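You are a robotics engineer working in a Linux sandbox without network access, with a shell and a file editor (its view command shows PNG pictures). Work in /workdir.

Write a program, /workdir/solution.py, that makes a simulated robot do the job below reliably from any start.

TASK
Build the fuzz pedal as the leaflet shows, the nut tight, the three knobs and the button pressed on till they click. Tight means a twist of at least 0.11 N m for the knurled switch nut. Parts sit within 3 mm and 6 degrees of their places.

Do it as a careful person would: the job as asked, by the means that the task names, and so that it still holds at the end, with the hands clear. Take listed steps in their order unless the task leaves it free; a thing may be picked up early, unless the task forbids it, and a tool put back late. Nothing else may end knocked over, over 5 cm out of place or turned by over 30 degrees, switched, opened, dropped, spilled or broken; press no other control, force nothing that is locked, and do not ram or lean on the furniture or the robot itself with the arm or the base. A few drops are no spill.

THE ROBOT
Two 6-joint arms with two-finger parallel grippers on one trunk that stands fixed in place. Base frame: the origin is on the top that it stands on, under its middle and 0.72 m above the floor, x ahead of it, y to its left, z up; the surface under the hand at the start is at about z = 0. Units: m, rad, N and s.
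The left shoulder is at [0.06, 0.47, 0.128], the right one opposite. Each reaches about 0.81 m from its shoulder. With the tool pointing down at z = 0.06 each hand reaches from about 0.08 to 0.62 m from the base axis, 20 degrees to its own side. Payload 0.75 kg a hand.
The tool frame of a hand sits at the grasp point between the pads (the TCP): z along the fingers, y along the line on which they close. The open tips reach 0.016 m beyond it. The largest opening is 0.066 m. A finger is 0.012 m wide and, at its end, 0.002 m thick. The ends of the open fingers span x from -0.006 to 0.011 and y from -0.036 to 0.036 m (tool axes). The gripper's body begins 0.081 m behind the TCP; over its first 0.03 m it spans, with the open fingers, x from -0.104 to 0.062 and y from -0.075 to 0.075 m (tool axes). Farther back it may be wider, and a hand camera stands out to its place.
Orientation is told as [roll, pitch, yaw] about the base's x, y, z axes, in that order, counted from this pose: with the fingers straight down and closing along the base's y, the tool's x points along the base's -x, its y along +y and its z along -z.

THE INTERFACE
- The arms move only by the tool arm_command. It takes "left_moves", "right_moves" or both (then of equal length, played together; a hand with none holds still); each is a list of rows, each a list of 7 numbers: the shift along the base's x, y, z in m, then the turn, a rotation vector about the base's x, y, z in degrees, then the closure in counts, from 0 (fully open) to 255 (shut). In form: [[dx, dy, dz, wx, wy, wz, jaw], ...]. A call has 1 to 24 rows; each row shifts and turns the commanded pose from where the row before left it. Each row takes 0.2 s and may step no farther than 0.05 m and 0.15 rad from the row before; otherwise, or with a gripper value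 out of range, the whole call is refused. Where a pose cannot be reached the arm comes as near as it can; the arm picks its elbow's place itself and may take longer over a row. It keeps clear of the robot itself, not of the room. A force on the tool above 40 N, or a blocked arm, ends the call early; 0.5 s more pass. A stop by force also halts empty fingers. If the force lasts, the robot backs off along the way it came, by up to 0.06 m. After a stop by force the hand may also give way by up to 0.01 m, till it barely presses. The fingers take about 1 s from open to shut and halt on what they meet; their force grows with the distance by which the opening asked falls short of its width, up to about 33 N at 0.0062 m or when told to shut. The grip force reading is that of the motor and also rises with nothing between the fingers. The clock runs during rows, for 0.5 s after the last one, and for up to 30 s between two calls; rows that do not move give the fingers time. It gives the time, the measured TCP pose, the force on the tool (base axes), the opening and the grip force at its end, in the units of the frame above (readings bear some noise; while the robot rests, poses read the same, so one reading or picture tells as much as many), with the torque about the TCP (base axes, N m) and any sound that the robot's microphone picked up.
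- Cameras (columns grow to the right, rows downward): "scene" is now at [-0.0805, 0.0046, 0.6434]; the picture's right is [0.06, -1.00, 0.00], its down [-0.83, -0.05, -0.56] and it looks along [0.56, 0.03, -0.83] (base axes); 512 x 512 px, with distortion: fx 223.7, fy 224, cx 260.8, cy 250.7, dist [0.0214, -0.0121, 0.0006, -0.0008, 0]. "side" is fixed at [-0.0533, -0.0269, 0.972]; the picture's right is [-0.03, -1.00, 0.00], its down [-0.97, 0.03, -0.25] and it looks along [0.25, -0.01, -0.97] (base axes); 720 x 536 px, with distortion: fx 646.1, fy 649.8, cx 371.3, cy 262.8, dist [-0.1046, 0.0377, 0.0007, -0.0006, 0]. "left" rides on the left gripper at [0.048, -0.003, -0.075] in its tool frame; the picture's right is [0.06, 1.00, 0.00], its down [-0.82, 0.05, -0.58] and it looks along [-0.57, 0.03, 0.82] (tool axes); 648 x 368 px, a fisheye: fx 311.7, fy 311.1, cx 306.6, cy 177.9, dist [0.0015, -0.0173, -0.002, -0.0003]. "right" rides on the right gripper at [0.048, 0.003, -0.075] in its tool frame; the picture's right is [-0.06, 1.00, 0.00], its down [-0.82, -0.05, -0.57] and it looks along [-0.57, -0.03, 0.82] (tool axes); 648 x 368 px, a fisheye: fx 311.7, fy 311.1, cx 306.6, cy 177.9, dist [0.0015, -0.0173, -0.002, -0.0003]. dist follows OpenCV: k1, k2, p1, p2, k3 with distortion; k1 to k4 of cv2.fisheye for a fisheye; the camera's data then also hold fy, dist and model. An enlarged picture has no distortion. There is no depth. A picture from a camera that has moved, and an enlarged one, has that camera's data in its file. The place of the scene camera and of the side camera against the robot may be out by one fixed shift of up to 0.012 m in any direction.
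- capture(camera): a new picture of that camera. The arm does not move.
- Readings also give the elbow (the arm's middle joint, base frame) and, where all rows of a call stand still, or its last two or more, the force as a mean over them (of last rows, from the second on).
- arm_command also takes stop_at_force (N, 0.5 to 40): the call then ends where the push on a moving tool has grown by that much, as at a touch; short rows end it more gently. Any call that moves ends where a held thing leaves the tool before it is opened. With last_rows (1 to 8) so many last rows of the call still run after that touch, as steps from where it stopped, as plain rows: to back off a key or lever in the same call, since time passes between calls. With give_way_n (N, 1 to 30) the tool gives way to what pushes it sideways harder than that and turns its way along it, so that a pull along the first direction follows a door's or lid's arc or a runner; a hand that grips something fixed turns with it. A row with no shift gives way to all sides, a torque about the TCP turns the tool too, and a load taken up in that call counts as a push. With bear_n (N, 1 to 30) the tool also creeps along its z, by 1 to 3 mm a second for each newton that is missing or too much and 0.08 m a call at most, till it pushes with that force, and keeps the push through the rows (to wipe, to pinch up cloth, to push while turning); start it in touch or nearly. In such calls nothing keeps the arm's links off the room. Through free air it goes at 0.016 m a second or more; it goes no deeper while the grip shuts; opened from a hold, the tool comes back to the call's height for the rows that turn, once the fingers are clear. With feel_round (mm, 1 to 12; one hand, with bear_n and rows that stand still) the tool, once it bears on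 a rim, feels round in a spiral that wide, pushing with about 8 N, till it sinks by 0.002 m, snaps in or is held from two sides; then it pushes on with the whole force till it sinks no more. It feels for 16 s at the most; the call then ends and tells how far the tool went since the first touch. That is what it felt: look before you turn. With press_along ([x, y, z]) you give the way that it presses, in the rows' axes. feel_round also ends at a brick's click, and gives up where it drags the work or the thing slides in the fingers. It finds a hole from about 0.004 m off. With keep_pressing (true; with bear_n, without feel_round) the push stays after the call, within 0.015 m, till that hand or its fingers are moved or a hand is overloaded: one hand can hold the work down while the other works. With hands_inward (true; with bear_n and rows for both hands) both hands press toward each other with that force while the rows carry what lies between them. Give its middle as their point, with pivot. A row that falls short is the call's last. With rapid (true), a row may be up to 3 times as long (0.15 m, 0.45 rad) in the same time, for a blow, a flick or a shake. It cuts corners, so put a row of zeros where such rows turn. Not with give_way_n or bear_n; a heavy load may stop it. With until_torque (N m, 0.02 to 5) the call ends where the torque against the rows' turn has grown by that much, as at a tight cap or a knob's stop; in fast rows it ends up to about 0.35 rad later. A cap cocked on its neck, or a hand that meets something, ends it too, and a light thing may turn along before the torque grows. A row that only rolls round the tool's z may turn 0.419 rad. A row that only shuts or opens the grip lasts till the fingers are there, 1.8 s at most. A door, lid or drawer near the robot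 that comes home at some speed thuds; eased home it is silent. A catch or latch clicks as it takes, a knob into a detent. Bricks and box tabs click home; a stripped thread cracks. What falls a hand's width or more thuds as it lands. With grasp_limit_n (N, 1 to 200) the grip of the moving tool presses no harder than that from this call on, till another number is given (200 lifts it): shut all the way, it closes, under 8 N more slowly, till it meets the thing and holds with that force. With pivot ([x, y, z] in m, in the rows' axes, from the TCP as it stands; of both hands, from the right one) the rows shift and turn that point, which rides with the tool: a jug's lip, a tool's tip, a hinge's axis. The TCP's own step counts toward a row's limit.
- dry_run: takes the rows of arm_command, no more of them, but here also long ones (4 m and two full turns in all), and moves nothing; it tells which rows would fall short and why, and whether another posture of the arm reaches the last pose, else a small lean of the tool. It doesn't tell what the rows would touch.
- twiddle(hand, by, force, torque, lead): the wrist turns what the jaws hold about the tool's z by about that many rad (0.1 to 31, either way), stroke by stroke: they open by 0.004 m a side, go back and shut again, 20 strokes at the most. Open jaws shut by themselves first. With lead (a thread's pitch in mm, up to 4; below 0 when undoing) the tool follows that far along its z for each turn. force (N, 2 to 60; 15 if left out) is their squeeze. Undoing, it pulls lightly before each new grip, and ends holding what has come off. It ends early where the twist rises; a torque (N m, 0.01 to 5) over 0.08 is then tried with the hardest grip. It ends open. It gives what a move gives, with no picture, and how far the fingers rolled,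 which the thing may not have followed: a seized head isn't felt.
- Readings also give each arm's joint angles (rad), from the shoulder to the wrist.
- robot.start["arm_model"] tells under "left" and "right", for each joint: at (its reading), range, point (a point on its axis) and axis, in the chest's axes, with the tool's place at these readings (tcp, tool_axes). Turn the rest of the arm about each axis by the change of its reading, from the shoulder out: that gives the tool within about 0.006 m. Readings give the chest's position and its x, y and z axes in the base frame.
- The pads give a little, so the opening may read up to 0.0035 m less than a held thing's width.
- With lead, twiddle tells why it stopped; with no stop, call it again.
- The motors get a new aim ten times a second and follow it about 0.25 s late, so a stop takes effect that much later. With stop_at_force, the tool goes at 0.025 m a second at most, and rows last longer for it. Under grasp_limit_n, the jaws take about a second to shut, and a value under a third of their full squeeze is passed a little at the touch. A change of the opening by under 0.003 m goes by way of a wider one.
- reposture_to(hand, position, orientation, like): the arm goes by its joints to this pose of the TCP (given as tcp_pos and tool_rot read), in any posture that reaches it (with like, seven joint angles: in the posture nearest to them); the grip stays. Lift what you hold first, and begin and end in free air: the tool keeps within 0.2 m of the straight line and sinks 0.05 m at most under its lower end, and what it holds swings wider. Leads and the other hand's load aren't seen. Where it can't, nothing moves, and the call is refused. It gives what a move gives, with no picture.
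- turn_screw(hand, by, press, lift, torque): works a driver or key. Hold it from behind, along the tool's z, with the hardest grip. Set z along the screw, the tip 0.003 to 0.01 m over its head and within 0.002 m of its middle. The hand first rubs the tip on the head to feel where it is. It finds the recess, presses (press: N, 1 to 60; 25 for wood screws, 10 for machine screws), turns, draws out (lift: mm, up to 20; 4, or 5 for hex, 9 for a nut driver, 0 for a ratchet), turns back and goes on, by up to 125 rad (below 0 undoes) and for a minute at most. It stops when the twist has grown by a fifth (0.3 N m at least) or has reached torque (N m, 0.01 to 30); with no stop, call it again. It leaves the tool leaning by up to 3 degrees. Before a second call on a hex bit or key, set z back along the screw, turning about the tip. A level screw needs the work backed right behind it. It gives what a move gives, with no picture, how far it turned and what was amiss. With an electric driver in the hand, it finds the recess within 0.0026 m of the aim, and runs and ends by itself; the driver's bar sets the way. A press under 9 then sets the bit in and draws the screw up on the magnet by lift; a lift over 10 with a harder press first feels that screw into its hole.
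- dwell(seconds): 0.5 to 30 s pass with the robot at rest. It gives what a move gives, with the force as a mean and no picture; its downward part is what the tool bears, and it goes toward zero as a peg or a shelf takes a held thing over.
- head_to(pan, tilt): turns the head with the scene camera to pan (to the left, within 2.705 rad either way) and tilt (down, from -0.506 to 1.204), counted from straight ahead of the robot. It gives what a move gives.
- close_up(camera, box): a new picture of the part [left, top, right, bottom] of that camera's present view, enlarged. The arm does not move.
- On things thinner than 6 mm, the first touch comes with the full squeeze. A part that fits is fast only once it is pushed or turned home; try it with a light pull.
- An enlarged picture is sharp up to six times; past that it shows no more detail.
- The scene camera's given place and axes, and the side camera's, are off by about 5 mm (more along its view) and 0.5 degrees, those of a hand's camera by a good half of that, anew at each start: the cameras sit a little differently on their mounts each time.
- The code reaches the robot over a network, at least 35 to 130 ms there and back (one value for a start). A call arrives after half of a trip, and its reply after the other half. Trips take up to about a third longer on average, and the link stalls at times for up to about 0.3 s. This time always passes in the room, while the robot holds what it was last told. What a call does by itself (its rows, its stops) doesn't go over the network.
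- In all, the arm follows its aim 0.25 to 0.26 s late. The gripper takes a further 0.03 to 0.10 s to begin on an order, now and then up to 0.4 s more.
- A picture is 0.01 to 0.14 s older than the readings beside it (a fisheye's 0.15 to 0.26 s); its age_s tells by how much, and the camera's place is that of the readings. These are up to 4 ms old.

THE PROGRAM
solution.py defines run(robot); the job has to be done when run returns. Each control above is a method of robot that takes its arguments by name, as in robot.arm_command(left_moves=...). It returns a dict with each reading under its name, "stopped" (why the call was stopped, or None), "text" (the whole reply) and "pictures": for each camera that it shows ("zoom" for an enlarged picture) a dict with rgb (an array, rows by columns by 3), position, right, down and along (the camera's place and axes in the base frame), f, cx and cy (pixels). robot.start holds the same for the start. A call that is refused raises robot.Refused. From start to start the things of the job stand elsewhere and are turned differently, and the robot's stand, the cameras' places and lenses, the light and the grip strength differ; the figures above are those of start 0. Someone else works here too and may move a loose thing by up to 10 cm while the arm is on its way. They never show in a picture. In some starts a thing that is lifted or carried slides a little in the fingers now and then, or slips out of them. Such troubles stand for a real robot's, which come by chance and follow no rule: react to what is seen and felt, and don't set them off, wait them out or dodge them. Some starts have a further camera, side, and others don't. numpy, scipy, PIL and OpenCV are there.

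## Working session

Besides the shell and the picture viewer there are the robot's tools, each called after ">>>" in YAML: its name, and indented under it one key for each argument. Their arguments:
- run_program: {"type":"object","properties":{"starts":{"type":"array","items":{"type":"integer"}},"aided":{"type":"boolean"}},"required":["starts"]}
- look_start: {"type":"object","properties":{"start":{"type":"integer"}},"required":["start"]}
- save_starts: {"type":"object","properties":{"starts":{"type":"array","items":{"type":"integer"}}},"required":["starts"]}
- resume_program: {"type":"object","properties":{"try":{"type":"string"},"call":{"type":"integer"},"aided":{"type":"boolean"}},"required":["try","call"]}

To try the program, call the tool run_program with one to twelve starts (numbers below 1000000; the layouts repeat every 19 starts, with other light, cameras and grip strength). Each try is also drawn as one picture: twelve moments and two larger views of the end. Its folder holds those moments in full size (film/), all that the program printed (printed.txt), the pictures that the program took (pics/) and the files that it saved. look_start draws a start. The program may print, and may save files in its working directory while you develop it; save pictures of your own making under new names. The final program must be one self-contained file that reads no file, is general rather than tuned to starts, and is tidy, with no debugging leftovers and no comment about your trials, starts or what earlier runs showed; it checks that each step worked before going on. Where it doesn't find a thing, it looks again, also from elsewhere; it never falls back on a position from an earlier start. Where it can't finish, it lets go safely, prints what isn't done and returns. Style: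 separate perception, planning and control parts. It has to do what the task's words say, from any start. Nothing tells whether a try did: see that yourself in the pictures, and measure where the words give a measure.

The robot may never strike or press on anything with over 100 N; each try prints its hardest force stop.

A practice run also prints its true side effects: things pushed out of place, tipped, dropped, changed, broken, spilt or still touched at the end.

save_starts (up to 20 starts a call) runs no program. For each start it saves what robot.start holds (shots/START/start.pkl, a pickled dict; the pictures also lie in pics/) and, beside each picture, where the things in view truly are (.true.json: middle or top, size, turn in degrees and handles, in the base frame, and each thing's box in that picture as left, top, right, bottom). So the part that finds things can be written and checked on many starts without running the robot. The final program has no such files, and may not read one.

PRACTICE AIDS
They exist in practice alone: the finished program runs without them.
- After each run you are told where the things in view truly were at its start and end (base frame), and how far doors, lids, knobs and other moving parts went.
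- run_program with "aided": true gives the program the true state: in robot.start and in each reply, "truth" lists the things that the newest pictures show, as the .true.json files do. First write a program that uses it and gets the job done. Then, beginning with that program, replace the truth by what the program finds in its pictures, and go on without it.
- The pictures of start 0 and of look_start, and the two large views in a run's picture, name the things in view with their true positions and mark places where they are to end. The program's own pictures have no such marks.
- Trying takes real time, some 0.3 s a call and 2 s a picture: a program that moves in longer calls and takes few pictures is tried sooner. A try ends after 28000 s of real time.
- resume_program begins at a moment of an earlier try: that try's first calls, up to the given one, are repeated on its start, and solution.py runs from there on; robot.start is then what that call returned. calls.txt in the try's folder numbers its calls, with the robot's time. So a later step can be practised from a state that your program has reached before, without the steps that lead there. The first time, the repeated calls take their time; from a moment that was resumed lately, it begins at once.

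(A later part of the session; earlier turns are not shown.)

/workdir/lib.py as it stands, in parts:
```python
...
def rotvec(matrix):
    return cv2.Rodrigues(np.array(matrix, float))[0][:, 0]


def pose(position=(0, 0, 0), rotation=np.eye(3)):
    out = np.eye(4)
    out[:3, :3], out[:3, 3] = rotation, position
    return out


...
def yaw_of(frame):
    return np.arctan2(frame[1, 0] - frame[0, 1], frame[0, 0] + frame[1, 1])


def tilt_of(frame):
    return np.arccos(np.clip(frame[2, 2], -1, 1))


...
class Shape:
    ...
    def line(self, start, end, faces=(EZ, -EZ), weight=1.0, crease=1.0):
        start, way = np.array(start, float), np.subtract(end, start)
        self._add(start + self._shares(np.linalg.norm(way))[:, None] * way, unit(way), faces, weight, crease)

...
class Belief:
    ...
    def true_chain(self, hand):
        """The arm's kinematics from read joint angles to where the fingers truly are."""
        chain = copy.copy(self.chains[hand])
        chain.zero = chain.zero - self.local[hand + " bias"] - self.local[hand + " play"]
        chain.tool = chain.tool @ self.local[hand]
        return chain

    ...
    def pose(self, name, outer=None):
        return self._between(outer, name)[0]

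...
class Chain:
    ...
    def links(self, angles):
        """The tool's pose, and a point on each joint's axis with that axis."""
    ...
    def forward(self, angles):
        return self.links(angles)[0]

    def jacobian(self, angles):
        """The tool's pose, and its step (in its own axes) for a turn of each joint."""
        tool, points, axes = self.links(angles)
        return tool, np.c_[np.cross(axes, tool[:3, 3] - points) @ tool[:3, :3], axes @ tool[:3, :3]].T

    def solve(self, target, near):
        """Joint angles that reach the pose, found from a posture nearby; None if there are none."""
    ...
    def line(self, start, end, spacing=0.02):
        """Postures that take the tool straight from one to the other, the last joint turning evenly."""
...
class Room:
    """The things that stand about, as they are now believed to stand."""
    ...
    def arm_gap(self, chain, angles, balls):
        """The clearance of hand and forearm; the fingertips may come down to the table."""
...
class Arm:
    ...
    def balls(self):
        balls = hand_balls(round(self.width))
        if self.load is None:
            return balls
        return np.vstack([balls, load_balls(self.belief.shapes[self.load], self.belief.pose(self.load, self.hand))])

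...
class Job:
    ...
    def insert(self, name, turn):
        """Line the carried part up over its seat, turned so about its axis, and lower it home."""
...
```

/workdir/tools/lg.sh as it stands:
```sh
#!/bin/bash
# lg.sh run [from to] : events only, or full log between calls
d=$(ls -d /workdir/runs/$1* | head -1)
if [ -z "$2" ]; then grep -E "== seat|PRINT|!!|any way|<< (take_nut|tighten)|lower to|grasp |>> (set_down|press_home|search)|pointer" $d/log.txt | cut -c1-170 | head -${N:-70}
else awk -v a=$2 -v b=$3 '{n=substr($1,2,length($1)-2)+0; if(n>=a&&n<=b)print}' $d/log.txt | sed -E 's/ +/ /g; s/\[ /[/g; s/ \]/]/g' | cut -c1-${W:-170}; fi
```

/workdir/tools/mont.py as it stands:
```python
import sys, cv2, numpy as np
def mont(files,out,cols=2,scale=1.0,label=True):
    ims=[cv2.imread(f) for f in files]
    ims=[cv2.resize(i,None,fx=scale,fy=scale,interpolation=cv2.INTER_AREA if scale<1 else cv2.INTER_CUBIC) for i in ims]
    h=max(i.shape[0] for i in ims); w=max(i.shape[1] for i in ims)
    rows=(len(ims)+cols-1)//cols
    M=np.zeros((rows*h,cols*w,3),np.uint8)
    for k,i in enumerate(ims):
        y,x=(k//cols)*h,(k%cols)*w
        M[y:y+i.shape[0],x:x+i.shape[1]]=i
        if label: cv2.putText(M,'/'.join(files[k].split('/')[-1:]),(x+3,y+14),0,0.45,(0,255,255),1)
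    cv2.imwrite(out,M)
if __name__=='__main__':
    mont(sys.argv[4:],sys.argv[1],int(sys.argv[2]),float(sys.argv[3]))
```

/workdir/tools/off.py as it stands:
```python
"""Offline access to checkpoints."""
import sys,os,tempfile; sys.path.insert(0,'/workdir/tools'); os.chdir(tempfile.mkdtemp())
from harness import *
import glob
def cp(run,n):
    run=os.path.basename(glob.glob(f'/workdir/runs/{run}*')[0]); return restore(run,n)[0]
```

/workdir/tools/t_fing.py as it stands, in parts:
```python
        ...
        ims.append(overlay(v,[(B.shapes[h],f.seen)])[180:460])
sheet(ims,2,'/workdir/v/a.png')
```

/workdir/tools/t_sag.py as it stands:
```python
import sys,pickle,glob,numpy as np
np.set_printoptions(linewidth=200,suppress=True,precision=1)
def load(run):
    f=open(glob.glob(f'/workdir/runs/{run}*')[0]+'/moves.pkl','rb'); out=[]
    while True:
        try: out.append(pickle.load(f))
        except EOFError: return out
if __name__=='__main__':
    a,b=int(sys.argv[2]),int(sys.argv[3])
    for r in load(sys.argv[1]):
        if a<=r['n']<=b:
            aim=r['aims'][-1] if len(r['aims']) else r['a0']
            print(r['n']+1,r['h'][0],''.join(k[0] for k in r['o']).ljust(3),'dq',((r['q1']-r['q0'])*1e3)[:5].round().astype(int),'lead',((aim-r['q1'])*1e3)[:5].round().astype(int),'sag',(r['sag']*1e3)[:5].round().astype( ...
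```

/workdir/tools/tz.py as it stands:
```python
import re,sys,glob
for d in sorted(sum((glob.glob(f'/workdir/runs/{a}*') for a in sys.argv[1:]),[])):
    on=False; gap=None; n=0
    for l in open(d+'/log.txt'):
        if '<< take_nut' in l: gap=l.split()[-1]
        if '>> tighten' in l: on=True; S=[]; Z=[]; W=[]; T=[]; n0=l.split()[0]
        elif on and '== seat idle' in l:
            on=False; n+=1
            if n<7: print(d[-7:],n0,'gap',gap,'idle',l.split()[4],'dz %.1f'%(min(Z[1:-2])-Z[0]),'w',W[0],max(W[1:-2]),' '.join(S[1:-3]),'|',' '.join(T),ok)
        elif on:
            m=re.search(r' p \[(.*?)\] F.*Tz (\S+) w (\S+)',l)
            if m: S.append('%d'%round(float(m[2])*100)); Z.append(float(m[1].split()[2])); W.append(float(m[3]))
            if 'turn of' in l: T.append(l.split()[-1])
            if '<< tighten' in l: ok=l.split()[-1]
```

```bash
cd /workdir && cat > tools/t_delta.py <<'E'
from off import *
from t_sag import load
for st in (0,1,3,4,5,8):
    run=f'031_start{st}'; M=load(run)
    first=sorted(int(p.split('cp_')[1][:-4]) for p in glob.glob(f'/workdir/runs/{run}/cp_*.pkl'))[0]
    job=cp(run,first)
    for h in HANDS:
        ch=job.arms[h].chain; R=[r for r in M if r['h']==h]
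        T0=ch.forward(R[0]['q0']); d0=rotvec(T0[:3,:3].T@DOWN)
        A=[];b=[];last=np.zeros(6)
        for r in R:
            if 'bear_n' in r['o'] or r['stop']: break
            dq=r['q1']-r['q0']
            if len(r['aims'])==0 or r['push']>2 or np.abs(dq).min()<0.01: continue
            aim=r['aims'][-1]; T,J=ch.jacobian(r['q1']); Ji=np.linalg.inv(J)
            prev=r['aims'][-3] if len(r['aims'])>2 else r['q0']; s=np.sign(aim-prev)
            shift=Ji[:,:3]@T[:3,:3].T; turn=Ji[:,3:]
            lev=np.hypot(*(T[:3,3]-ch.points[0])[:2])
            G=np.zeros((6,3)); G[1,0]=lev/.5; G[2,1]=1; G[4,2]=1
            A.append(np.c_[shift,turn,np.diag(s),G]); b.append(aim-r['q1'])
        if len(A)<8: continue
        A=np.vstack(A); b=np.concatenate(b); x=np.linalg.solve(A.T@A+1e-3*np.eye(A.shape[1]),A.T@b)
        print(st,h[0],len(b)//6,'shift',(x[:3]*1e3).round(),'turn',(-x[3:6]*1e3).round(),'nominal',(d0*1e3).round(),'drag',(x[6:12]*1e3).round(),'G',(x[12:]*1e3).round(),'res',((A@x-b).reshape(-1,6).std(0)*1e3).round())
E
python3 tools/t_delta.py
```

```text
0 l 23 shift [ -0.  -1. -11.] turn [ 22. -10.  -1.] nominal [16. -7. -5.] drag [ 2. 12.  6.  3.  4.  3.] G [-19.  -9.   0.] res [3. 2. 3. 3. 3. 4.]
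1 l 14 shift [ 1. -1. -7.] turn [ 10. -14.   2.] nominal [  9. -11.  -0.] drag [ 3. 11.  8.  3.  4.  3.] G [-21. -13.   7.] res [2. 3. 4. 2. 3. 3.]
1 r 16 shift [  1.   1. -10.] turn [-18. -13.  -0.] nominal [-12. -12.   3.] drag [3. 7. 7. 2. 3. 3.] G [-18.  -6.   3.] res [3. 6. 7. 3. 4. 4.]
3 l 11 shift [ 3. -2. -9.] turn [ 20. -12.   1.] nominal [14. -9. -5.] drag [ 2. 11.  7.  2.  4.  4.] G [-20.  -1.  -6.] res [1. 3. 3. 2. 4. 3.]
3 r 8 shift [ -2.  -3. -14.] turn [ -9. -16.   0.] nominal [ -9. -11.   3.] drag [1. 3. 9. 2. 4. 3.] G [-10. -34.  25.] res [2. 1. 3. 3. 3. 5.]
4 l 16 shift [ 0. -0. -8.] turn [ 17. -12.   3.] nominal [ 14. -10.  -5.] drag [ 1. 11.  8.  2.  4.  3.] G [-17.  -2.  -7.] res [2. 5. 3. 3. 3. 3.]
5 l 20 shift [ 0. -0. -6.] turn [ 15. -13.   2.] nominal [11. -9. -4.] drag [ 3. 11.  7.  2.  4.  4.] G [-18.  -6.  -2.] res [2. 5. 5. 3. 4. 3.]
5 r 24 shift [-0.  0. -8.] turn [-20. -10.  -1.] nominal [-14. -10.   5.] drag [ 2. 11.  7.  2.  4.  1.] G [-16.  -3.  -7.] res [3. 5. 7. 3. 6. 5.]
8 l 12 shift [  0.   1. -11.] turn [ 16. -13.  -1.] nominal [ 12. -11.  -5.] drag [ 2. 11.  6.  4.  1.  3.] G [-18. -17.  12.] res [2. 4. 5. 2. 5. 4.]
8 r 12 shift [-0.  0. -3.] turn [-14. -16.  -1.] nominal [-12.  -9.   3.] drag [3. 7. 8. 3. 4. 2.] G [-10.   6. -15.] res [4. 2. 2. 2. 4. 6.]
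```

```bash
cd /workdir && cat > tools/t_stiff.py <<'E'
from off import *
from t_sag import load
import matplotlib; matplotlib.use('Agg'); import matplotlib.pyplot as plt
fig,ax=plt.subplots(2,3,figsize=(13,7))
for st,h in ((0,'left'),(1,'right'),(4,'left'),(5,'right'),(5,'left')):
    run=f'031_start{st}'; M=load(run)
    first=sorted(int(p.split('cp_')[1][:-4]) for p in glob.glob(f'/workdir/runs/{run}/cp_*.pkl'))[0]
    job=cp(run,first); ch=job.arms[h].chain; R=[r for r in M if r['h']==h]
    T0=ch.forward(R[0]['q0']); dR=T0[:3,:3].T@DOWN; L=[];Tq=[]
    for r in R:
        if 'bear_n' in r['o'] or r['stop']: break
        aim=r['aims'][-1] if len(r['aims']) else r['a0']
        A=ch.forward(aim); c=ch.solve(pose(A[:3,3]+.009*EZ,A[:3,:3]@dR),aim)
        T,p,a=ch.links(r['q1']); tau=-(np.cross(a,T[:3,3]-p)@r['F']+a@r['T'])
        L.append(c-r['q1']); Tq.append(tau)
    L=np.array(L)*1e3;Tq=np.array(Tq); out=[]
    for j in range(6):
        ax.flat[j].plot(L[:,j],Tq[:,j],'.',ms=3); k=np.polyfit(L[:,j],Tq[:,j],1); out.append(f'{k[0]*1e3:.0f}/{-k[1]/k[0]:.0f}/{np.std((Tq[:,j]-np.polyval(k,L[:,j]))/k[0]):.1f}')
    print(st,h,len(L),out)
plt.tight_layout(); plt.savefig('/workdir/v/a.png',dpi=70)
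E
python3 tools/t_stiff.py
```

```text
Traceback (most recent call last):
  File "/workdir/tools/t_stiff.py", line 3, in <module>
    import matplotlib; matplotlib.use('Agg'); import matplotlib.pyplot as plt
    ^^^^^^^^^^^^^^^^^
ModuleNotFoundError: No module named 'matplotlib'
```

View /workdir/v/a.png

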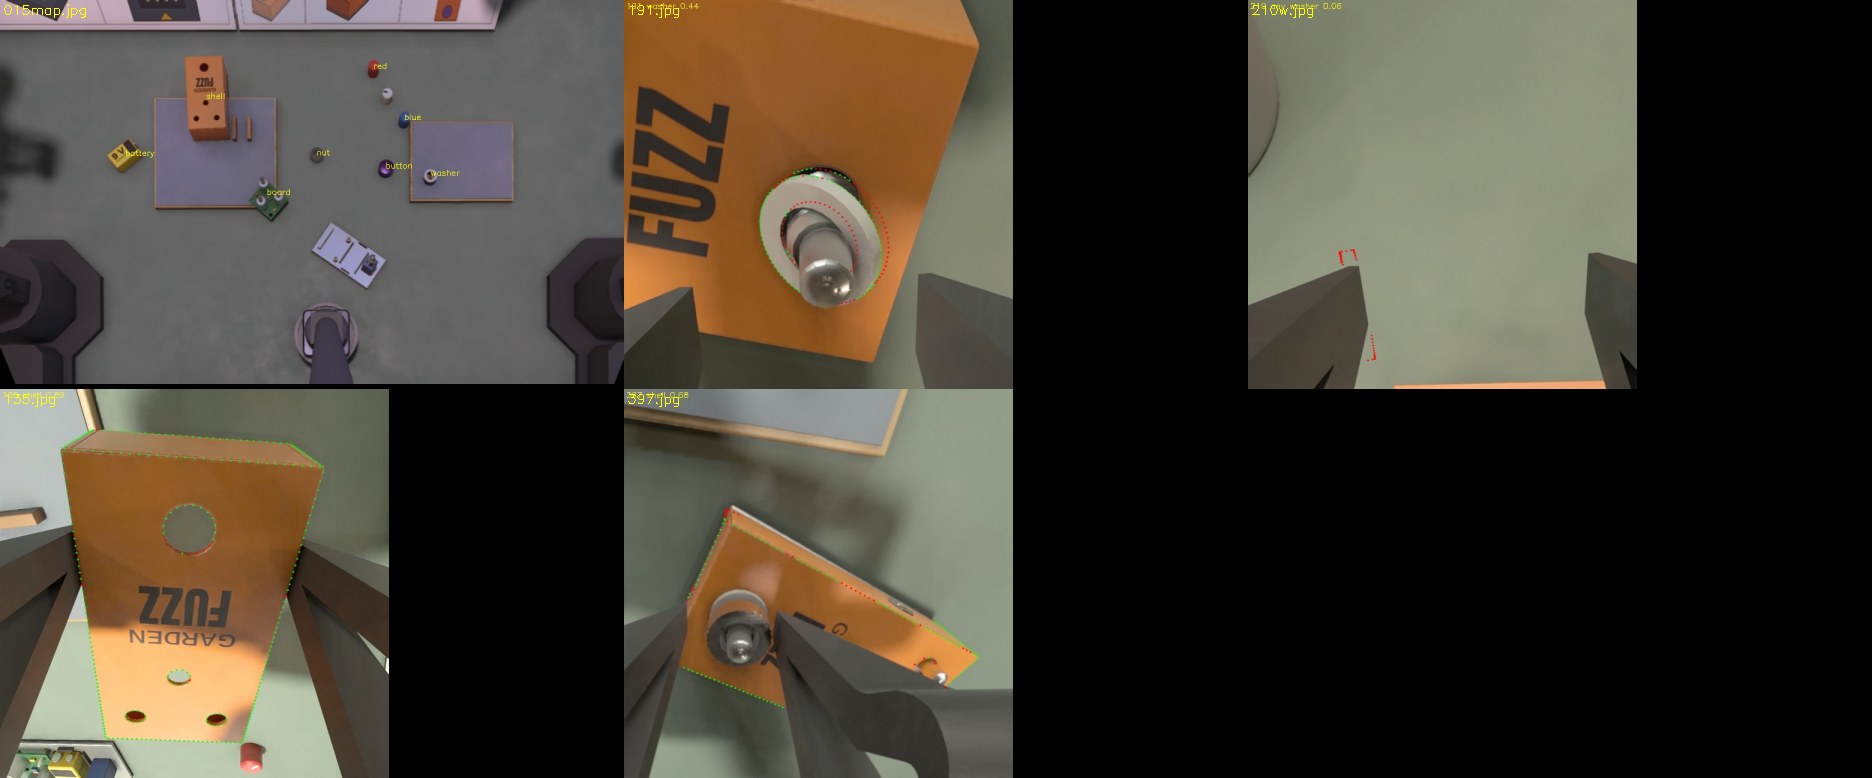

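```bash
cd /workdir && python3 - <<'E'
s=open('tools/t_stiff.py').read()
s=s.replace("import matplotlib; matplotlib.use('Agg'); import matplotlib.pyplot as plt\nfig,ax=plt.subplots(2,3,figsize=(13,7))","im=np.full((600,900,3),255,np.uint8); cols=iter([(255,0,0),(0,160,0),(0,0,255),(0,0,0),(200,0,200)])\nfor j in range(6): cv2.line(im,(j%3*300+150,j//3*300),(j%3*300+150,j//3*300+300),(200,200,200)); cv2.line(im,(j%3*300,j//3*300+150),(j%3*300+300,j//3*300+150),(200,200,200))")
s=s.replace("ax.flat[j].plot(L[:,j],Tq[:,j],'.',ms=3);","[cv2.circle(im,(int(j%3*300+150+l*3.5),int(j//3*300+150-t*(40,25,40,200,200,400)[j])),1,col,-1) for l,t in zip(L[:,j],Tq[:,j])];").replace("out=[]","out=[]; col=next(cols)")
s=s.replace("plt.tight_layout(); plt.savefig('/workdir/v/a.png',dpi=70)","cv2.imwrite('/workdir/v/a.png',im)")
open('tools/t_stiff.py','w').write(s)
E
python3 tools/t_stiff.py
```

```text
0 left 116 ['7/1/42.2', '57/-14/28.6', '173/-9/11.1', '8/-5/18.4', '-21/-14/69.1', '-1/17/53.0']
1 right 113 ['14/-2/28.4', '103/-13/13.0', '183/-11/9.9', '3/0/58.0', '-32/4/42.5', '0/-99/1259.8']
4 left 107 ['30/1/9.5', '103/-13/14.9', '244/-7/7.1', '11/-1/13.3', '-40/-8/35.3', '-0/8/184.1']
5 right 149 ['9/2/39.2', '72/-14/21.0', '125/-3/18.3', '1/-18/261.8', '-9/-32/171.1', '-0/83/649.9']
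5 left 99 ['21/-2/13.2', '106/-16/13.9', '188/-12/9.3', '-0/-27/476.7', '13/27/98.9', '2/9/22.3']
```

View /workdir/v/a.png

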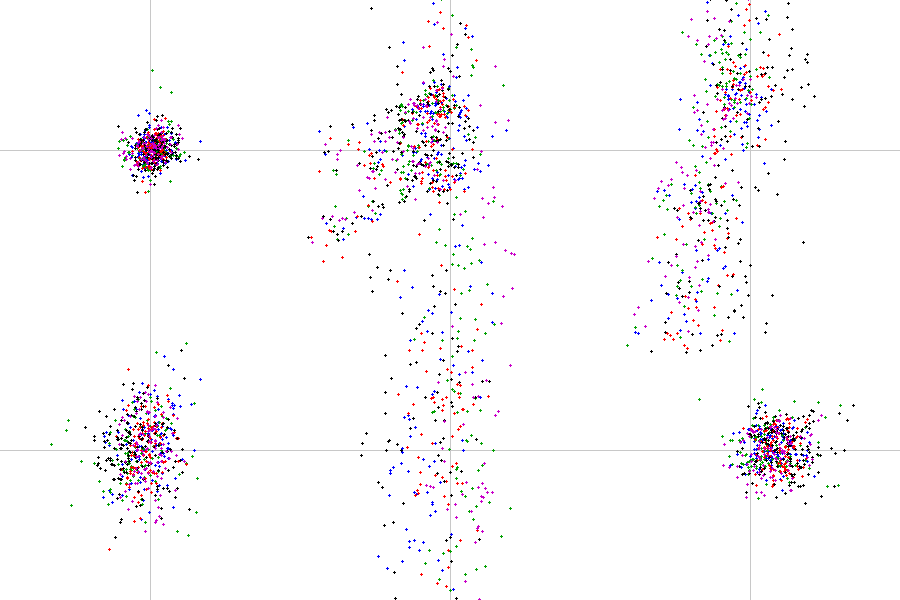

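```bash
cd /workdir && cat > tools/t_replay.py <<'E'
from off import *
from t_sag import load
run,h,a,b=sys.argv[1],sys.argv[2],int(sys.argv[3]),int(sys.argv[4]); M=load(run)
first=sorted(int(p.split('cp_')[1][:-4]) for p in glob.glob(f'/workdir/runs/{run}/cp_*.pkl'))[0]
job=cp(run,first); ch=job.arms[h].chain; R=[r for r in M if r['h']==h]
T0=ch.forward(R[0]['q0']); C=pose(T0[:3,3]+.009*EZ,DOWN)
for r in R:
    if len(r['aims']):
        A,B=ch.forward(r['a0']),ch.forward(r['aims'][-1]); C=pose(C[:3,3]+B[:3,3]-A[:3,3],B[:3,:3]@A[:3,:3].T@C[:3,:3])
    T=ch.forward(r['q1'])
    if r['stop']: C=T.copy()
    if a<=r['n']<=b and ('bear_n' not in r['o'] or 'keep_pressing' not in r['o'] or r['n']%4==0): print(r['n']+1,''.join(k[0] for k in r['o']).ljust(3),'cmd-meas',((C-T)[:3,3]*1e3).round().astype(int),(rotvec(C[:3,:3]@T[:3,:3].T)*1e3).round().astype(int),'z',round(T[2,3]*1e3),'Fz',r['F'][2],r['stop'] or '')
E
python3 tools/t_replay.py 031_start1 left 328 440 | head -64
```

```text
329     cmd-meas [ 5  0 60] [-33 -18   1] z 56 Fz -4.3 
330     cmd-meas [ 2 -3 63] [-47 -23  -6] z 60 Fz -4.0 
331     cmd-meas [ 4 -1 61] [-37 -18   0] z 62 Fz -1.9 
332     cmd-meas [ 6 -1 59] [-31 -17   4] z 62 Fz -5.5 
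333     cmd-meas [ 5 -2 58] [-34 -19   0] z 65 Fz -5.0 
334 g   cmd-meas [ 4 -2 58] [-33 -19   0] z 65 Fz -0.1 
335 b   cmd-meas [ 4  0 63] [-26 -15 -10] z 59 Fz 7.6 
336 g   cmd-meas [ 4  1 64] [-18 -12   1] z 59 Fz 2.2 
337     cmd-meas [ 5  1 67] [-23 -12  14] z 55 Fz 3.0 
341     cmd-meas [ 7  0 67] [-19 -16  -4] z 62 Fz -2.9 
342     cmd-meas [ 3 -2 66] [-20 -13 -10] z 64 Fz -2.8 
343     cmd-meas [ 3 -1 63] [-14  -6  -8] z 64 Fz 1.4 
344 g   cmd-meas [ 3 -1 63] [-16  -6  -7] z 63 Fz 3.1 
345 b   cmd-meas [ 4  0 69] [-23 -11  -9] z 57 Fz 9.0 
346 g   cmd-meas [ 7  4 69] [-12 -10   6] z 58 Fz 1.5 
347     cmd-meas [ 8  6 71] [-14 -10  24] z 55 Fz 4.9 
351     cmd-meas [ 7  3 78] [-25 -15   3] z 55 Fz -2.7 
352     cmd-meas [ 3 -2 75] [-27 -13 -10] z 61 Fz -3.1 
353     cmd-meas [ 4 -2 76] [-30 -18  -4] z 62 Fz -2.0 
354 g   cmd-meas [ 4 -2 76] [-32 -15  -4] z 63 Fz 0.5 
355 b   cmd-meas [ 4  0 81] [-25  -9  -9] z 57 Fz 5.4 
356 g   cmd-meas [ 8  4 81] [-15  -8   8] z 57 Fz 3.5 
357     cmd-meas [ 9  7 83] [-9 -8 17] z 55 Fz 4.7 
361     cmd-meas [ 5  3 90] [-21 -15   1] z 55 Fz -2.0 
362     cmd-meas [ 4  1 85] [-22 -11  -4] z 64 Fz -3.5 
363     cmd-meas [ 3  2 81] [-20  -9  -8] z 63 Fz 3.3 
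364     cmd-meas [ 5  2 83] [-23  -9  -2] z 63 Fz 1.4 
365     cmd-meas [ 5  2 83] [-20  -9   0] z 61 Fz 2.2 
366     cmd-meas [ 5  2 83] [-20  -9   0] z 61 Fz -1.0 
369 bk  cmd-meas [ 5  6 87] [  2  -1 -12] z 58 Fz 21.3 
373 bk  cmd-meas [ 5  5 87] [  0  -3 -16] z 57 Fz 18.3 
377 bk  cmd-meas [ 3  5 87] [  7   0 -21] z 57 Fz 19.2 
381 b   cmd-meas [ 1  5 87] [ 9  1 -8] z 57 Fz 2.7 
382     cmd-meas [ 4  4 89] [-4 -4 -3] z 55 Fz 5.4 
383     cmd-meas [ 3  2 94] [-11  -9  -6] z 55 Fz -1.4 
384     cmd-meas [ 5  4 94] [-16  -5   8] z 56 Fz 0.8 
388     cmd-meas [ 7  3 94] [-16   0   3] z 60 Fz -0.6 
389     cmd-meas [ 7  4 94] [-23  -3   3] z 59 Fz -2.0 
390     cmd-meas [ 7  5 94] [-19  -3   6] z 64 Fz 2.8 
391     cmd-meas [ 6  6 92] [-14  -5  12] z 62 Fz 2.9 
392     cmd-meas [ 6  6 92] [-16  -3   9] z 62 Fz 2.4 
393 bk  cmd-meas [ 5  8 95] [-1  3  7] z 59 Fz 17.8 
397 bk  cmd-meas [ 6  9 97] [ 11  -4 -18] z 58 Fz 19.2 
401 bk  cmd-meas [ 6  9 97] [  8  -2 -17] z 57 Fz 20.4 
405 bk  cmd-meas [ 4  9 97] [  8  -2 -22] z 57 Fz 19.6 
407 b   cmd-meas [ 4  8 97] [  7  -2 -15] z 57 Fz 2.8 
408     cmd-meas [ 7  6 97] [ -9 -10   0] z 57 Fz 4.9 
409     cmd-meas [  5   5 104] [-11  -8  -5] z 57 Fz -1.5 
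410     cmd-meas [  6   4 106] [-24 -11   8] z 55 Fz -1.3 
415     cmd-meas [  7   4 104] [-16  -8  -2] z 58 Fz -1.6 
416     cmd-meas [  5   3 102] [-17 -13  -7] z 60 Fz -1.5 
417     cmd-meas [  4   3 103] [-18 -10  -5] z 60 Fz 3.0 
421 bk  cmd-meas [  4   7 105] [  4  -3 -28] z 57 Fz 20.7 
427 b   cmd-meas [  2   7 105] [  4  -2 -34] z 57 Fz 1.6 
428     cmd-meas [  0   4 105] [ -4  -2 -15] z 57 Fz 7.5 
429     cmd-meas [  8   5 113] [-19 -15  -1] z 56 Fz -1.6 
430     cmd-meas [  8   5 126] [-37 -25  -2] z 89 Fz -7.4 
434     cmd-meas [  8   5 126] [-33 -25  -4] z 104 Fz -0.3 
436     cmd-meas [  8   6 112] [-16  -9   4] z 88 Fz 0.7 
437     cmd-meas [  8   5 111] [-19 -13   8] z 60 Fz 1.4 
439     cmd-meas [  6   3 112] [-17 -14  -1] z 48 Fz 0.1 
440     cmd-meas [  5   4 108] [-12  -8  -3] z 30 Fz 4.8 
```

```bash
cd /workdir && f() { W=135 tools/lg.sh "$@" | grep -v -e survey -e "push" | sed -E 's/ sd \[.*//; s/ F \[[^]]*\]//' ; }; echo S1; f 031_start1 222 226; echo S3; f 031_start3 68 80 | grep -v " t=" ; echo S4; f 031_start4 491 493;  f 031_start4 549 551; echo S8; f 031_start8 170 216 | grep -e lower -e lined -e "fit shell" | head -30
```

```text
S1
[222] fit shell 0.84 132 chi 1 f510 innov [0.9 0.2 0.3 0.1 0.3 0.]
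[223] fit switch 0.82 20 chi 3 f1704 innov [0.3 -0. -1.2 0.3 0.1 0.1]
[224] fit washer 0.85 106 chi 0 f1585 innov [-0.7 0.3 -0. 1. -0.2 0.1]
[224] == seat washer clicked False [-0.8 0.4 0. 0.2 -0.8 -105.1] true [-0.7 1. 1. 0. 0. 166.] tilt 0 True
[224] == step nut t=280
[224] >> pick nut
[224] grasp nut ('right', 'cost 7.8 open 35 z in part', array([0., 0., -1.]), 'cam side', array([-0.5, -0.9])) 3.4s
[225] t=286 r 10 [-43. -180.8 1.1] p [259. -177.8 108.8] Tz -0.03 w 35.0 0.0 
[225] >> recognise nut
[226] fit nut 0.72 107 chi 7 f1368 innov [7.7 2.9 -4.7 9.1 -12.9 0.1]
[226] << recognise True
[226] grasp nut None 4.0s
[226] !! trouble Trouble('the nut cannot be taken as it seems to lie')
[226] PRINT the nut cannot be taken as it seems to lie
[226] >> recover
S3
[68] fit base 0.79 155 chi 0 f548 innov [0.5 0.6 0.1 -0. -0. 0.1]
[69] fit battery 0.82 136 chi 0 f1024 innov [-0. -0. 0. -0.1 -0. 0.]
[69] lined up battery True [-0.5 0.9 8.1 0.3 -0. 0.] true [-0.8 1.1 9.5 0. 0. 0.] tilt 0
[69] lower from [-0.5 0.9 8.1 0.3 -0. 0.]
[70] lower to 4.0 [1.3 0.4 4.1 0. 0.1 -0.2]
[71] fit battery 0.82 135 chi 0 f1024 innov [0. -0. -0. -0.1 0. -0.]
[71] lower from [1.3 0.2 4. -0.1 0.1 -0.1]
[74] lower to HELD -8.0 [-0.7 -0.8 -0.2 -0.2 0.1 -0.1]
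[75] fit battery 0.81 105 chi 0 f1024 innov [-0. -0.1 -0.1 -0.3 0.1 -0.1]
[79] fit base 0.68 181 chi 0 f748 innov [-0.2 -0.2 0.7 0. 0. -0.1]
[80] fit battery 0.71 119 chi 33 f1257 innov [-0.8 3.4 3.2 5.5 1.2 -0.1]
[80] PRINT the battery does not sit right; taking it up again
[80] == seat battery clicked False [-1.3 1.3 1.8 4.8 1.6 -0.3] true [-0.5 -0.3 1.5 0. 0. -1.] tilt 0 False
[80] >> pick battery
[80] grasp battery ('right', 'cost 2.3 open 62 z in part', array([0., 0., -1.]), 'cam side', array([0.5, -0.9])) 0.4s
S4
[491] fit shell 0.70 118 chi 50 f482 innov [-5.2 -6.5 0.5 0.1 0.6 -6.2]
[492] fit shell 0.71 128 chi 4 f438 innov [-5.3 -6.4 0.6 0.3 0.6 -6.3]
[493] fit switch 0.80 32 chi 6 f1758 innov [-0.2 0.1 0.3 -0.3 -0.8 -0.2]
[493] == step red t=638
[493] >> pick red
[493] grasp red ('right', 'cost 0.5 open 31 z in part', array([0., 0., -1.]), 'cam side', array([0.9, -0.5])) 0.9s
[493] !! trouble Trouble('the right hand has no free way')
[493] PRINT the right hand has no free way
[493] >> recover
[549] t=712 r 1 [0. 0. 0.] p [420. -234.8 20.2] Tz 0.04 w 16.3 22.8 
[550] t=714 r 7 [2.5 2. 51.] p [419.9 -234.8 56.8] Tz 0.02 w 16.3 23.2 
[550] == step cream t=714
[550] >> deliver cream
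[551] fit cream 0.81 102 chi 0 f1748 innov [-0.4 -0.1 0.2 -0.1 -0.1 -0.1]
[551] >> insert cream
[551] !! trouble Trouble('the right hand has no free way')
[551] PRINT the right hand has no free way
[551] >> recover
S8
[172] lower to 4.0 [-0.4 0.3 4.5 -0.1 -0. 0.]
[173] fit shell 0.92 166 chi 0 f537 innov [-0. -0. -0.1 -0. 0. -0.]
[173] lower from [-0.8 0.2 4.6 -0.2 0.2 0.1]
[174] lower to HELD -8.0 [-0.5 0.3 3.4 0. -0.3 0.]
[175] fit shell 0.91 165 chi 0 f537 innov [-0. 0. -0. 0. 0. 0.]
[177] fit shell 0.81 180 chi 0 f537 innov [-0. 0. 0.1 0.1 0. 0.]
[178] lower from [-0.6 -0.7 33. 0.5 0.2 -0.1]
[179] lower to 32.0 [-0.3 -1. 31. 0.1 0. 0.]
[180] fit shell 0.82 182 chi 0 f539 innov [0.1 -0. 0. -0.1 -0.1 -0.]
[180] lined up shell True [-0.4 -1. 31.3 -0.1 0.1 -0.] true [-1. -0.1 32.5 0. 0. 1.] tilt 0
[180] lower from [-0.4 -1. 31.3 -0.1 0.1 -0.]
[183] lower to 19.5 [-0.3 -0. 20.5 -0. 0.1 0.4]
[185] fit shell 0.83 183 chi 0 f539 innov [-0. -0. -0. 0. 0. 0.]
[186] lined up shell True [0.3 -0.7 18.1 -0.2 0. 0.] true [-1. -0.1 19.5 0. 0. 1.] tilt 0
[186] lower from [0.3 -0.7 18.1 -0.2 0. 0.]
[191] lower to 4.0 [-0.2 0.4 3.8 0. -0.1 -0.]
[192] fit shell 0.91 166 chi 0 f537 innov [-0. 0. -0.1 0. 0. -0.]
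[192] lower from [-0.6 0.1 3.7 0. 0.2 -0.]
[193] lower to HELD -8.0 [-0.1 0.7 3.6 0.2 -0. -0.3]
[194] fit shell 0.92 162 chi 0 f537 innov [-0. -0. -0. -0. 0. 0.]
[196] fit shell 0.80 178 chi 0 f537 innov [-0. 0. 0.1 0.1 0. 0.]
[197] lower from [-0.2 0.5 34.3 0.2 0.2 -0.]
[198] lower to 32.0 [-0.2 0.3 31.5 0.1 0.2 0.1]
[199] fit shell 0.82 180 chi 0 f539 innov [0.1 -0. 0. -0.1 -0.1 -0.]
[199] lined up shell True [-0.5 -0.1 31.7 -0.1 0.2 0.1] true [-1. -0.1 32.5 0. 0. 1.] tilt 0
[199] lower from [-0.5 -0.1 31.7 -0.1 0.2 0.1]
[203] lower to 19.5 [-0.3 -1.3 16.6 -0.4 0. -0.1]
[205] fit shell 0.86 184 chi 0 f537 innov [-0. -0. -0. 0.1 0. -0.]
[207] lined up shell True [0.5 0.7 18.7 -0.1 -0.2 -0.1] true [-1. -0.1 20.5 0. 0. 1.] tilt 0
[207] lower from [0.5 0.7 18.7 -0.1 -0.2 -0.1]
```

```bash
cd /workdir && f() { W=150 tools/lg.sh "$@" | grep -v -e survey | sed -E 's/ sd \[.*//' ; }; f 031_start8 207 262 | grep -e lower -e "== " -e PRINT -e push -e "fit s" | head -24; python3 tools/mont.py v/m.jpg 4 0.55 runs/031_start1/ov/226.jpg runs/031_start3/ov/080.jpg runs/031_start8/ov/{175,194}.jpg; cat > /tmp/t.py <<'E'
import sys; sys.path.insert(0,'/workdir/tools')
from off import *
for n in (493,550):
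    job=cp('031_start4',n); B=job.belief
    print({k:(B.pose(k)[:3,3]*1e3).round().astype(int).tolist() for k in ('base','red','cream','microphone','left','right')},round(yaw_of(B.pose('base'))/DEG),job.arm.hand)
    R=Room(B); a=job.arms['right']; print('gap now',R.arm_gap(B.true_chain('right'),a.angles,a.balls()), a.angles)
E
python3 /tmp/t.py
```

```text
[207] lower from [0.5 0.7 18.7 -0.1 -0.2 -0.1]
[211] lower to 4.0 [-0.2 0.6 3.5 -0.1 0.1 -0.]
[212] fit shell 0.93 163 chi 0 f537 innov [-0. -0. -0.1 -0. 0. -0.]
[212] lower from [-0.8 0.4 3.5 -0.1 0.2 0.]
[213] push 8.0
[213] lower to HELD -8.0 [-0.1 1. 3.5 0.3 -0. -0.2]
[214] fit shell 0.92 161 chi 0 f537 innov [0. 0. 0. 0. -0. 0.]
[216] fit shell 0.82 182 chi 0 f537 innov [-0. 0. 0.1 0. -0. -0.]
[216] PRINT the shell does not go on
[218] == step shell t=266
[219] fit shell 0.81 179 chi 0 f537 innov [0. 0. -0. -0. -0. 0.]
[221] fit switch 0.69 42 chi 3 f1082 innov [-0. -0.2 1.8 -0. 0.1 0.4]
[222] fit shell 0.83 184 chi 0 f539 innov [-0. -0. 0. 0. 0. -0.]
[224] lower from [-0.1 1.7 35.6 0.2 0. -0.2]
[225] lower to 32.0 [0.1 0.9 32.8 0.1 0. -0.2]
[226] fit shell 0.83 183 chi 0 f537 innov [-0. -0. 0. -0.1 0. 0.]
[227] lower from [0.6 0.2 31. 0.1 -0.1 0.]
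[231] lower to 19.5 [0.3 -1. 17.8 -0.2 0. 0.]
[232] fit switch 0.86 17 chi 0 f1337 innov [-0.1 0. -0.4 0. -0. -0.1]
[233] fit shell 0.86 183 chi 0 f537 innov [-0. 0. -0. 0. 0.1 0.]
[234] lower from [0.7 0.4 19.4 0.1 -0.2 0.1]
[238] lower to 4.0 [0. 0.2 4. 0.2 0.1 -0.2]
[239] fit shell 0.91 168 chi 0 f537 innov [0. 0. -0.1 -0. -0. -0.]
[239] lower from [-0.6 0.1 4. 0.1 0.2 -0.2]
{'base': [272, -21, 0], 'red': [474, -279, 0], 'cream': [413, -234, 0], 'microphone': [472, -164, 0], 'left': [270, 439, 200], 'right': [248, 1, 79]} -147 right
gap now 0.011413926360666812 [ 1.19  0.59  1.2  -0.01  1.34 -0.35]
{'base': [273, -22, 0], 'red': [307, -47, 35], 'cream': [415, -235, 37], 'microphone': [474, -165, 0], 'left': [270, 439, 200], 'right': [417, -236, 57]} -147 right
gap now 0.00758567161302235 [ 0.58  0.35  1.69 -0.01  1.09  0.9 ]
```

View /workdir/v/m.jpg

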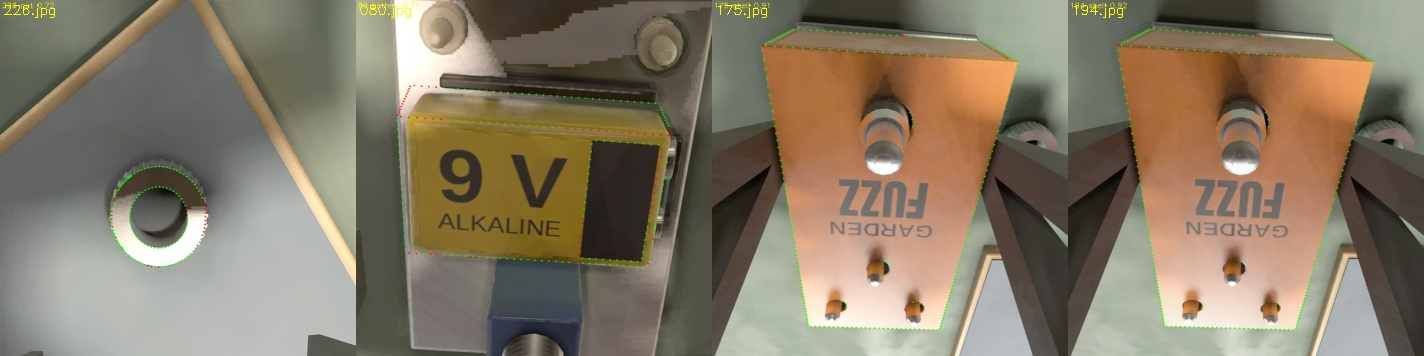

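```bash
cd /workdir && python3 tools/tz.py 031 | cut -c1-150 | awk 'NR<=44'; ls runs/031_start1 | grep -v -e cp_ -e map_
```

```text
_start0 [299] gap 1.25 idle 0.06 dz -4.1 w 19.9 19.9 7 3 6 5 -1 1 1 8 2 -1 2 11 10 15 |  False
_start0 [323] gap 0.66 idle 0.06 dz -4.4 w 19.3 19.4 -3 4 3 1 0 0 2 5 10 13 10 10 13 12 |  False
_start0 [373] gap 0.2 idle 0.06 dz -3.3 w 19.9 19.0 -3 3 16 12 20 12 21 16 15 11 16 16 19 19 |  False
_start0 [400] gap -0.37 idle 0.06 dz -3.6 w 19.2 19.3 -4 17 23 28 28 41 43 | 1.1 1.0 0.5 True
_start1 [365] gap 0.79 idle 0.06 dz -4.0 w 19.6 19.1 -6 0 5 6 7 12 8 15 10 15 4 9 5 1 |  False
_start1 [391] gap 0.1 idle 0.06 dz -4.8 w 19.8 19.2 -6 -4 1 12 14 13 17 20 17 16 12 13 14 12 |  False
_start1 [416] gap -0.58 idle 0.06 dz -3.0 w 19.0 19.4 -7 9 11 9 19 28 36 44 | 5.4 True
_start2 [366] gap 0.82 idle 0.09 dz -3.5 w 19.2 19.2 -7 -2 -9 -9 -7 -10 -10 13 10 8 10 11 9 21 |  False
_start2 [391] gap 0.22 idle 0.08 dz -6.0 w 19.5 20.2 -6 -9 -5 -13 -9 -7 -10 9 17 27 38 9 26 33 | 0.5 5.2 False
_start3 [382] gap 0.68 idle 0.09 dz -6.3 w 19.3 19.3 -6 0 -2 16 9 10 9 8 11 -5 -2 2 -5 0 |  False
_start3 [410] gap 0.17 idle 0.08 dz -5.2 w 19.1 19.8 -9 -3 -3 2 3 16 9 11 22 6 16 18 19 29 |  False
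_start3 [438] gap -0.64 idle 0.07 dz -3.9 w 19.0 19.0 -6 10 9 40 43 |  True
_start4 [360] gap 1.04 idle 0.07 dz -40.0 w 0.0 0.0 -5 1 7 12 11 1 2 9 4 0 14 16 21 13 |  False
_start4 [419] gap 0.81 idle 0.07 dz -3.0 w 19.5 18.9 1 6 14 11 20 18 21 16 22 20 23 17 15 15 |  False
_start4 [443] gap 0.33 idle 0.07 dz -2.6 w 19.4 19.3 -2 6 8 9 15 13 19 22 15 18 21 21 30 27 | 5.0 5.2 5.3 False
_start4 [472] gap -0.22 idle 0.07 dz -2.6 w 19.2 19.4 -7 16 17 21 24 28 30 39 35 | 2.3 3.4 4.4 5.5 True
_start5 [364] gap 0.76 idle 0.1 dz -3.9 w 19.3 19.0 0 -5 -1 11 4 10 15 21 9 8 8 5 4 -2 |  False
_start5 [389] gap 0.18 idle 0.08 dz -3.1 w 19.0 19.1 -13 -5 -2 -4 -3 -3 -1 2 9 13 13 31 30 28 | 3.0 2.5 False
_start5 [417] gap -0.44 idle 0.08 dz -3.5 w 19.1 19.5 -22 8 28 24 30 33 34 31 56 34 48 5 32 -1 | 1.2 1.6 1.7 3.1 3.6 4.7 5.7 5.0 False
_start5 [452] gap -0.36 idle 0.07 dz -5.0 w 19.6 19.0 -15 4 24 16 0 |  False
_start5 [469] gap -0.61 idle 0.07 dz -4.6 w 19.1 19.0 -17 30 36 24 0 | 1.1 0.4 False
_start5 [486] gap -0.49 idle 0.06 dz -4.3 w 19.2 18.9 -13 7 22 15 4 |  False
_start8 [467] gap 0.76 idle 0.06 dz -4.5 w 19.3 18.8 3 1 13 6 9 17 16 12 11 16 7 4 18 17 |  False
_start8 [495] gap 0.45 idle 0.06 dz -3.3 w 19.4 19.1 -7 2 10 9 16 19 11 6 18 10 6 12 15 23 |  False
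_start8 [519] gap -0.37 idle 0.06 dz -2.9 w 19.6 19.1 -18 12 19 24 32 31 35 24 44 40 | 1.7 2.6 3.3 4.4 5.2 True
_start9 [370] gap 0.81 idle 0.06 dz -3.9 w 19.9 19.3 3 11 11 21 19 28 23 25 20 27 23 22 17 16 | 2.7 2.8 3.8 4.1 False
_start9 [402] gap 0.16 idle 0.06 dz -3.6 w 19.2 19.3 3 15 19 22 26 29 25 31 21 19 14 11 11 16 | 4.2 4.6 5.1 5.5 5.9 False
_start9 [432] gap -0.42 idle 0.06 dz -3.3 w 19.5 19.3 3 11 24 25 32 33 37 40 | 1.8 2.1 2.6 3.3 True
calls.txt
film
film.png
log.txt
moves.pkl
ov
pics
printed.txt
solution.py
```

```bash
cd /workdir && cat > tools/tz2.py <<'E'
from off import *
from t_sag import load
for d in sorted(glob.glob(f'/workdir/runs/{sys.argv[1]}*')):
    run=os.path.basename(d); M=load(run)
    first=sorted(int(p.split('cp_')[1][:-4]) for p in glob.glob(d+'/cp_*.pkl'))[0]; job=cp(run,first); seq=[]
    for r in M:
        if 'keep_pressing' in r['o']:
            T=job.arms[r['h']].chain.forward(r['q1']); seq.append((-r['T']@T[:3,2],np.hypot(*r['T'][:2]),tilt_of(T@pose(rotation=DOWN))/DEG))
        elif seq:
            s=np.array(seq); print(run[4:],r['n'],f'Txy {s[:,1].mean():.1f} tilt {s[:,2].mean():.0f}:',*(s[:,0]*100).round().astype(int)); seq=[]
E
python3 tools/tz2.py 031
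```

```text
start0 314 Txy 0.4 tilt 2: 6 2 5 4 -2 1 0 7 1 -2 1 10 8 14
start0 338 Txy 0.5 tilt 1: -4 3 2 0 -1 -1 1 4 10 13 10 10 13 12
start0 388 Txy 0.5 tilt 1: -4 2 15 11 19 11 20 16 15 10 15 15 18 18
start0 411 Txy 0.5 tilt 1: -5 17 22 27 27 40 42
start1 380 Txy 0.6 tilt 5: -3 2 9 10 10 16 12 19 14 19 8 14 8 3
start1 406 Txy 0.6 tilt 5: -3 -3 2 16 19 16 21 23 20 19 15 16 17 15
start1 426 Txy 0.6 tilt 5: -3 12 14 12 22 28 40 47
start2 381 Txy 0.5 tilt 3: -5 0 -8 -9 -5 -9 -9 15 11 9 12 13 10 22
start2 408 Txy 0.6 tilt 5: -4 -6 -3 -10 -7 -6 -8 13 20 29 36 15 33 37
start3 397 Txy 0.4 tilt 4: -3 -1 1 15 9 12 11 12 13 -1 2 2 -1 7
start3 425 Txy 0.4 tilt 3: -6 0 1 4 5 17 11 11 22 7 19 21 22 32
start3 444 Txy 0.3 tilt 3: -3 13 9 40 41
start4 375 Txy 0.3 tilt 4: -5 2 7 13 10 2 5 11 8 2 17 17 21 14
start4 434 Txy 0.5 tilt 2: 2 6 16 11 21 18 20 15 21 19 23 17 15 16
start4 461 Txy 0.5 tilt 3: -2 6 8 9 16 14 20 24 17 20 24 23 33 29
start4 486 Txy 0.5 tilt 2: -7 17 18 22 25 28 31 40 35
start5 379 Txy 0.4 tilt 4: 3 -3 2 12 9 11 19 21 10 10 11 9 8 1
start5 406 Txy 0.5 tilt 4: -10 -3 1 0 1 1 2 5 11 14 16 36 35 33
start5 440 Txy 0.4 tilt 5: -19 11 29 27 30 38 35 32 60 36 54 6 33 2
start5 458 Txy 0.3 tilt 4: -11 7 24 19 1
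start5 477 Txy 0.3 tilt 4: -14 33 36 21 3
start5 492 Txy 0.3 tilt 4: -10 10 24 14 6
start5 507 Txy 0.4 tilt 4: 6 -6 1 1
start5 523 Txy 0.4 tilt 4: -18 13 13 1 1
start5 555 Txy 0.3 tilt 4: -17 16 5 3 3
start5 571 Txy 0.2 tilt 4: -7 0 0 -2 1
start5 588 Txy 0.3 tilt 4: -11 -3 3 -9 2
start5 606 Txy 0.3 tilt 4: -1 9 -8 11 -2
start5 623 Txy 0.3 tilt 4: -5 5 5 10 0
start5 637 Txy 0.4 tilt 4: -8 -1
start5 654 Txy 0.3 tilt 4: -12 3 30 15 24 -3
start5 670 Txy 0.3 tilt 4: -1 0
start5 686 Txy 0.3 tilt 4: -4 17 10 1 2
start5 700 Txy 0.4 tilt 4: 3 11 -10
start5 716 Txy 0.3 tilt 4: -8 17 7 6 2
start5 733 Txy 0.4 tilt 4: -17 5 25 20 0
start5 757 Txy 0.4 tilt 5: 0 -7 -4 5 6 5 4 1 -2 11 -1 10 21 10
start5 783 Txy 0.4 tilt 4: 6 -7 -6 5 7 -8 5 4 5 8 -2 1 25 17
start5 822 Txy 0.4 tilt 5: -7 27 11 8 -12
start5 838 Txy 0.5 tilt 4: -8 57 41
start8 482 Txy 0.4 tilt 3: 4 1 15 7 10 18 17 12 11 18 8 4 20 17
start8 510 Txy 0.5 tilt 4: -6 2 12 11 18 20 12 6 19 11 6 15 16 24
start8 535 Txy 0.5 tilt 5: -17 13 20 24 34 30 36 26 45 44
start9 389 Txy 0.6 tilt 4: 2 9 9 18 15 24 22 22 18 26 22 21 15 13
start9 422 Txy 0.5 tilt 4: 2 15 18 22 25 28 24 29 18 17 12 10 10 14
start9 445 Txy 0.5 tilt 3: 1 9 23 24 32 34 35 39
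```

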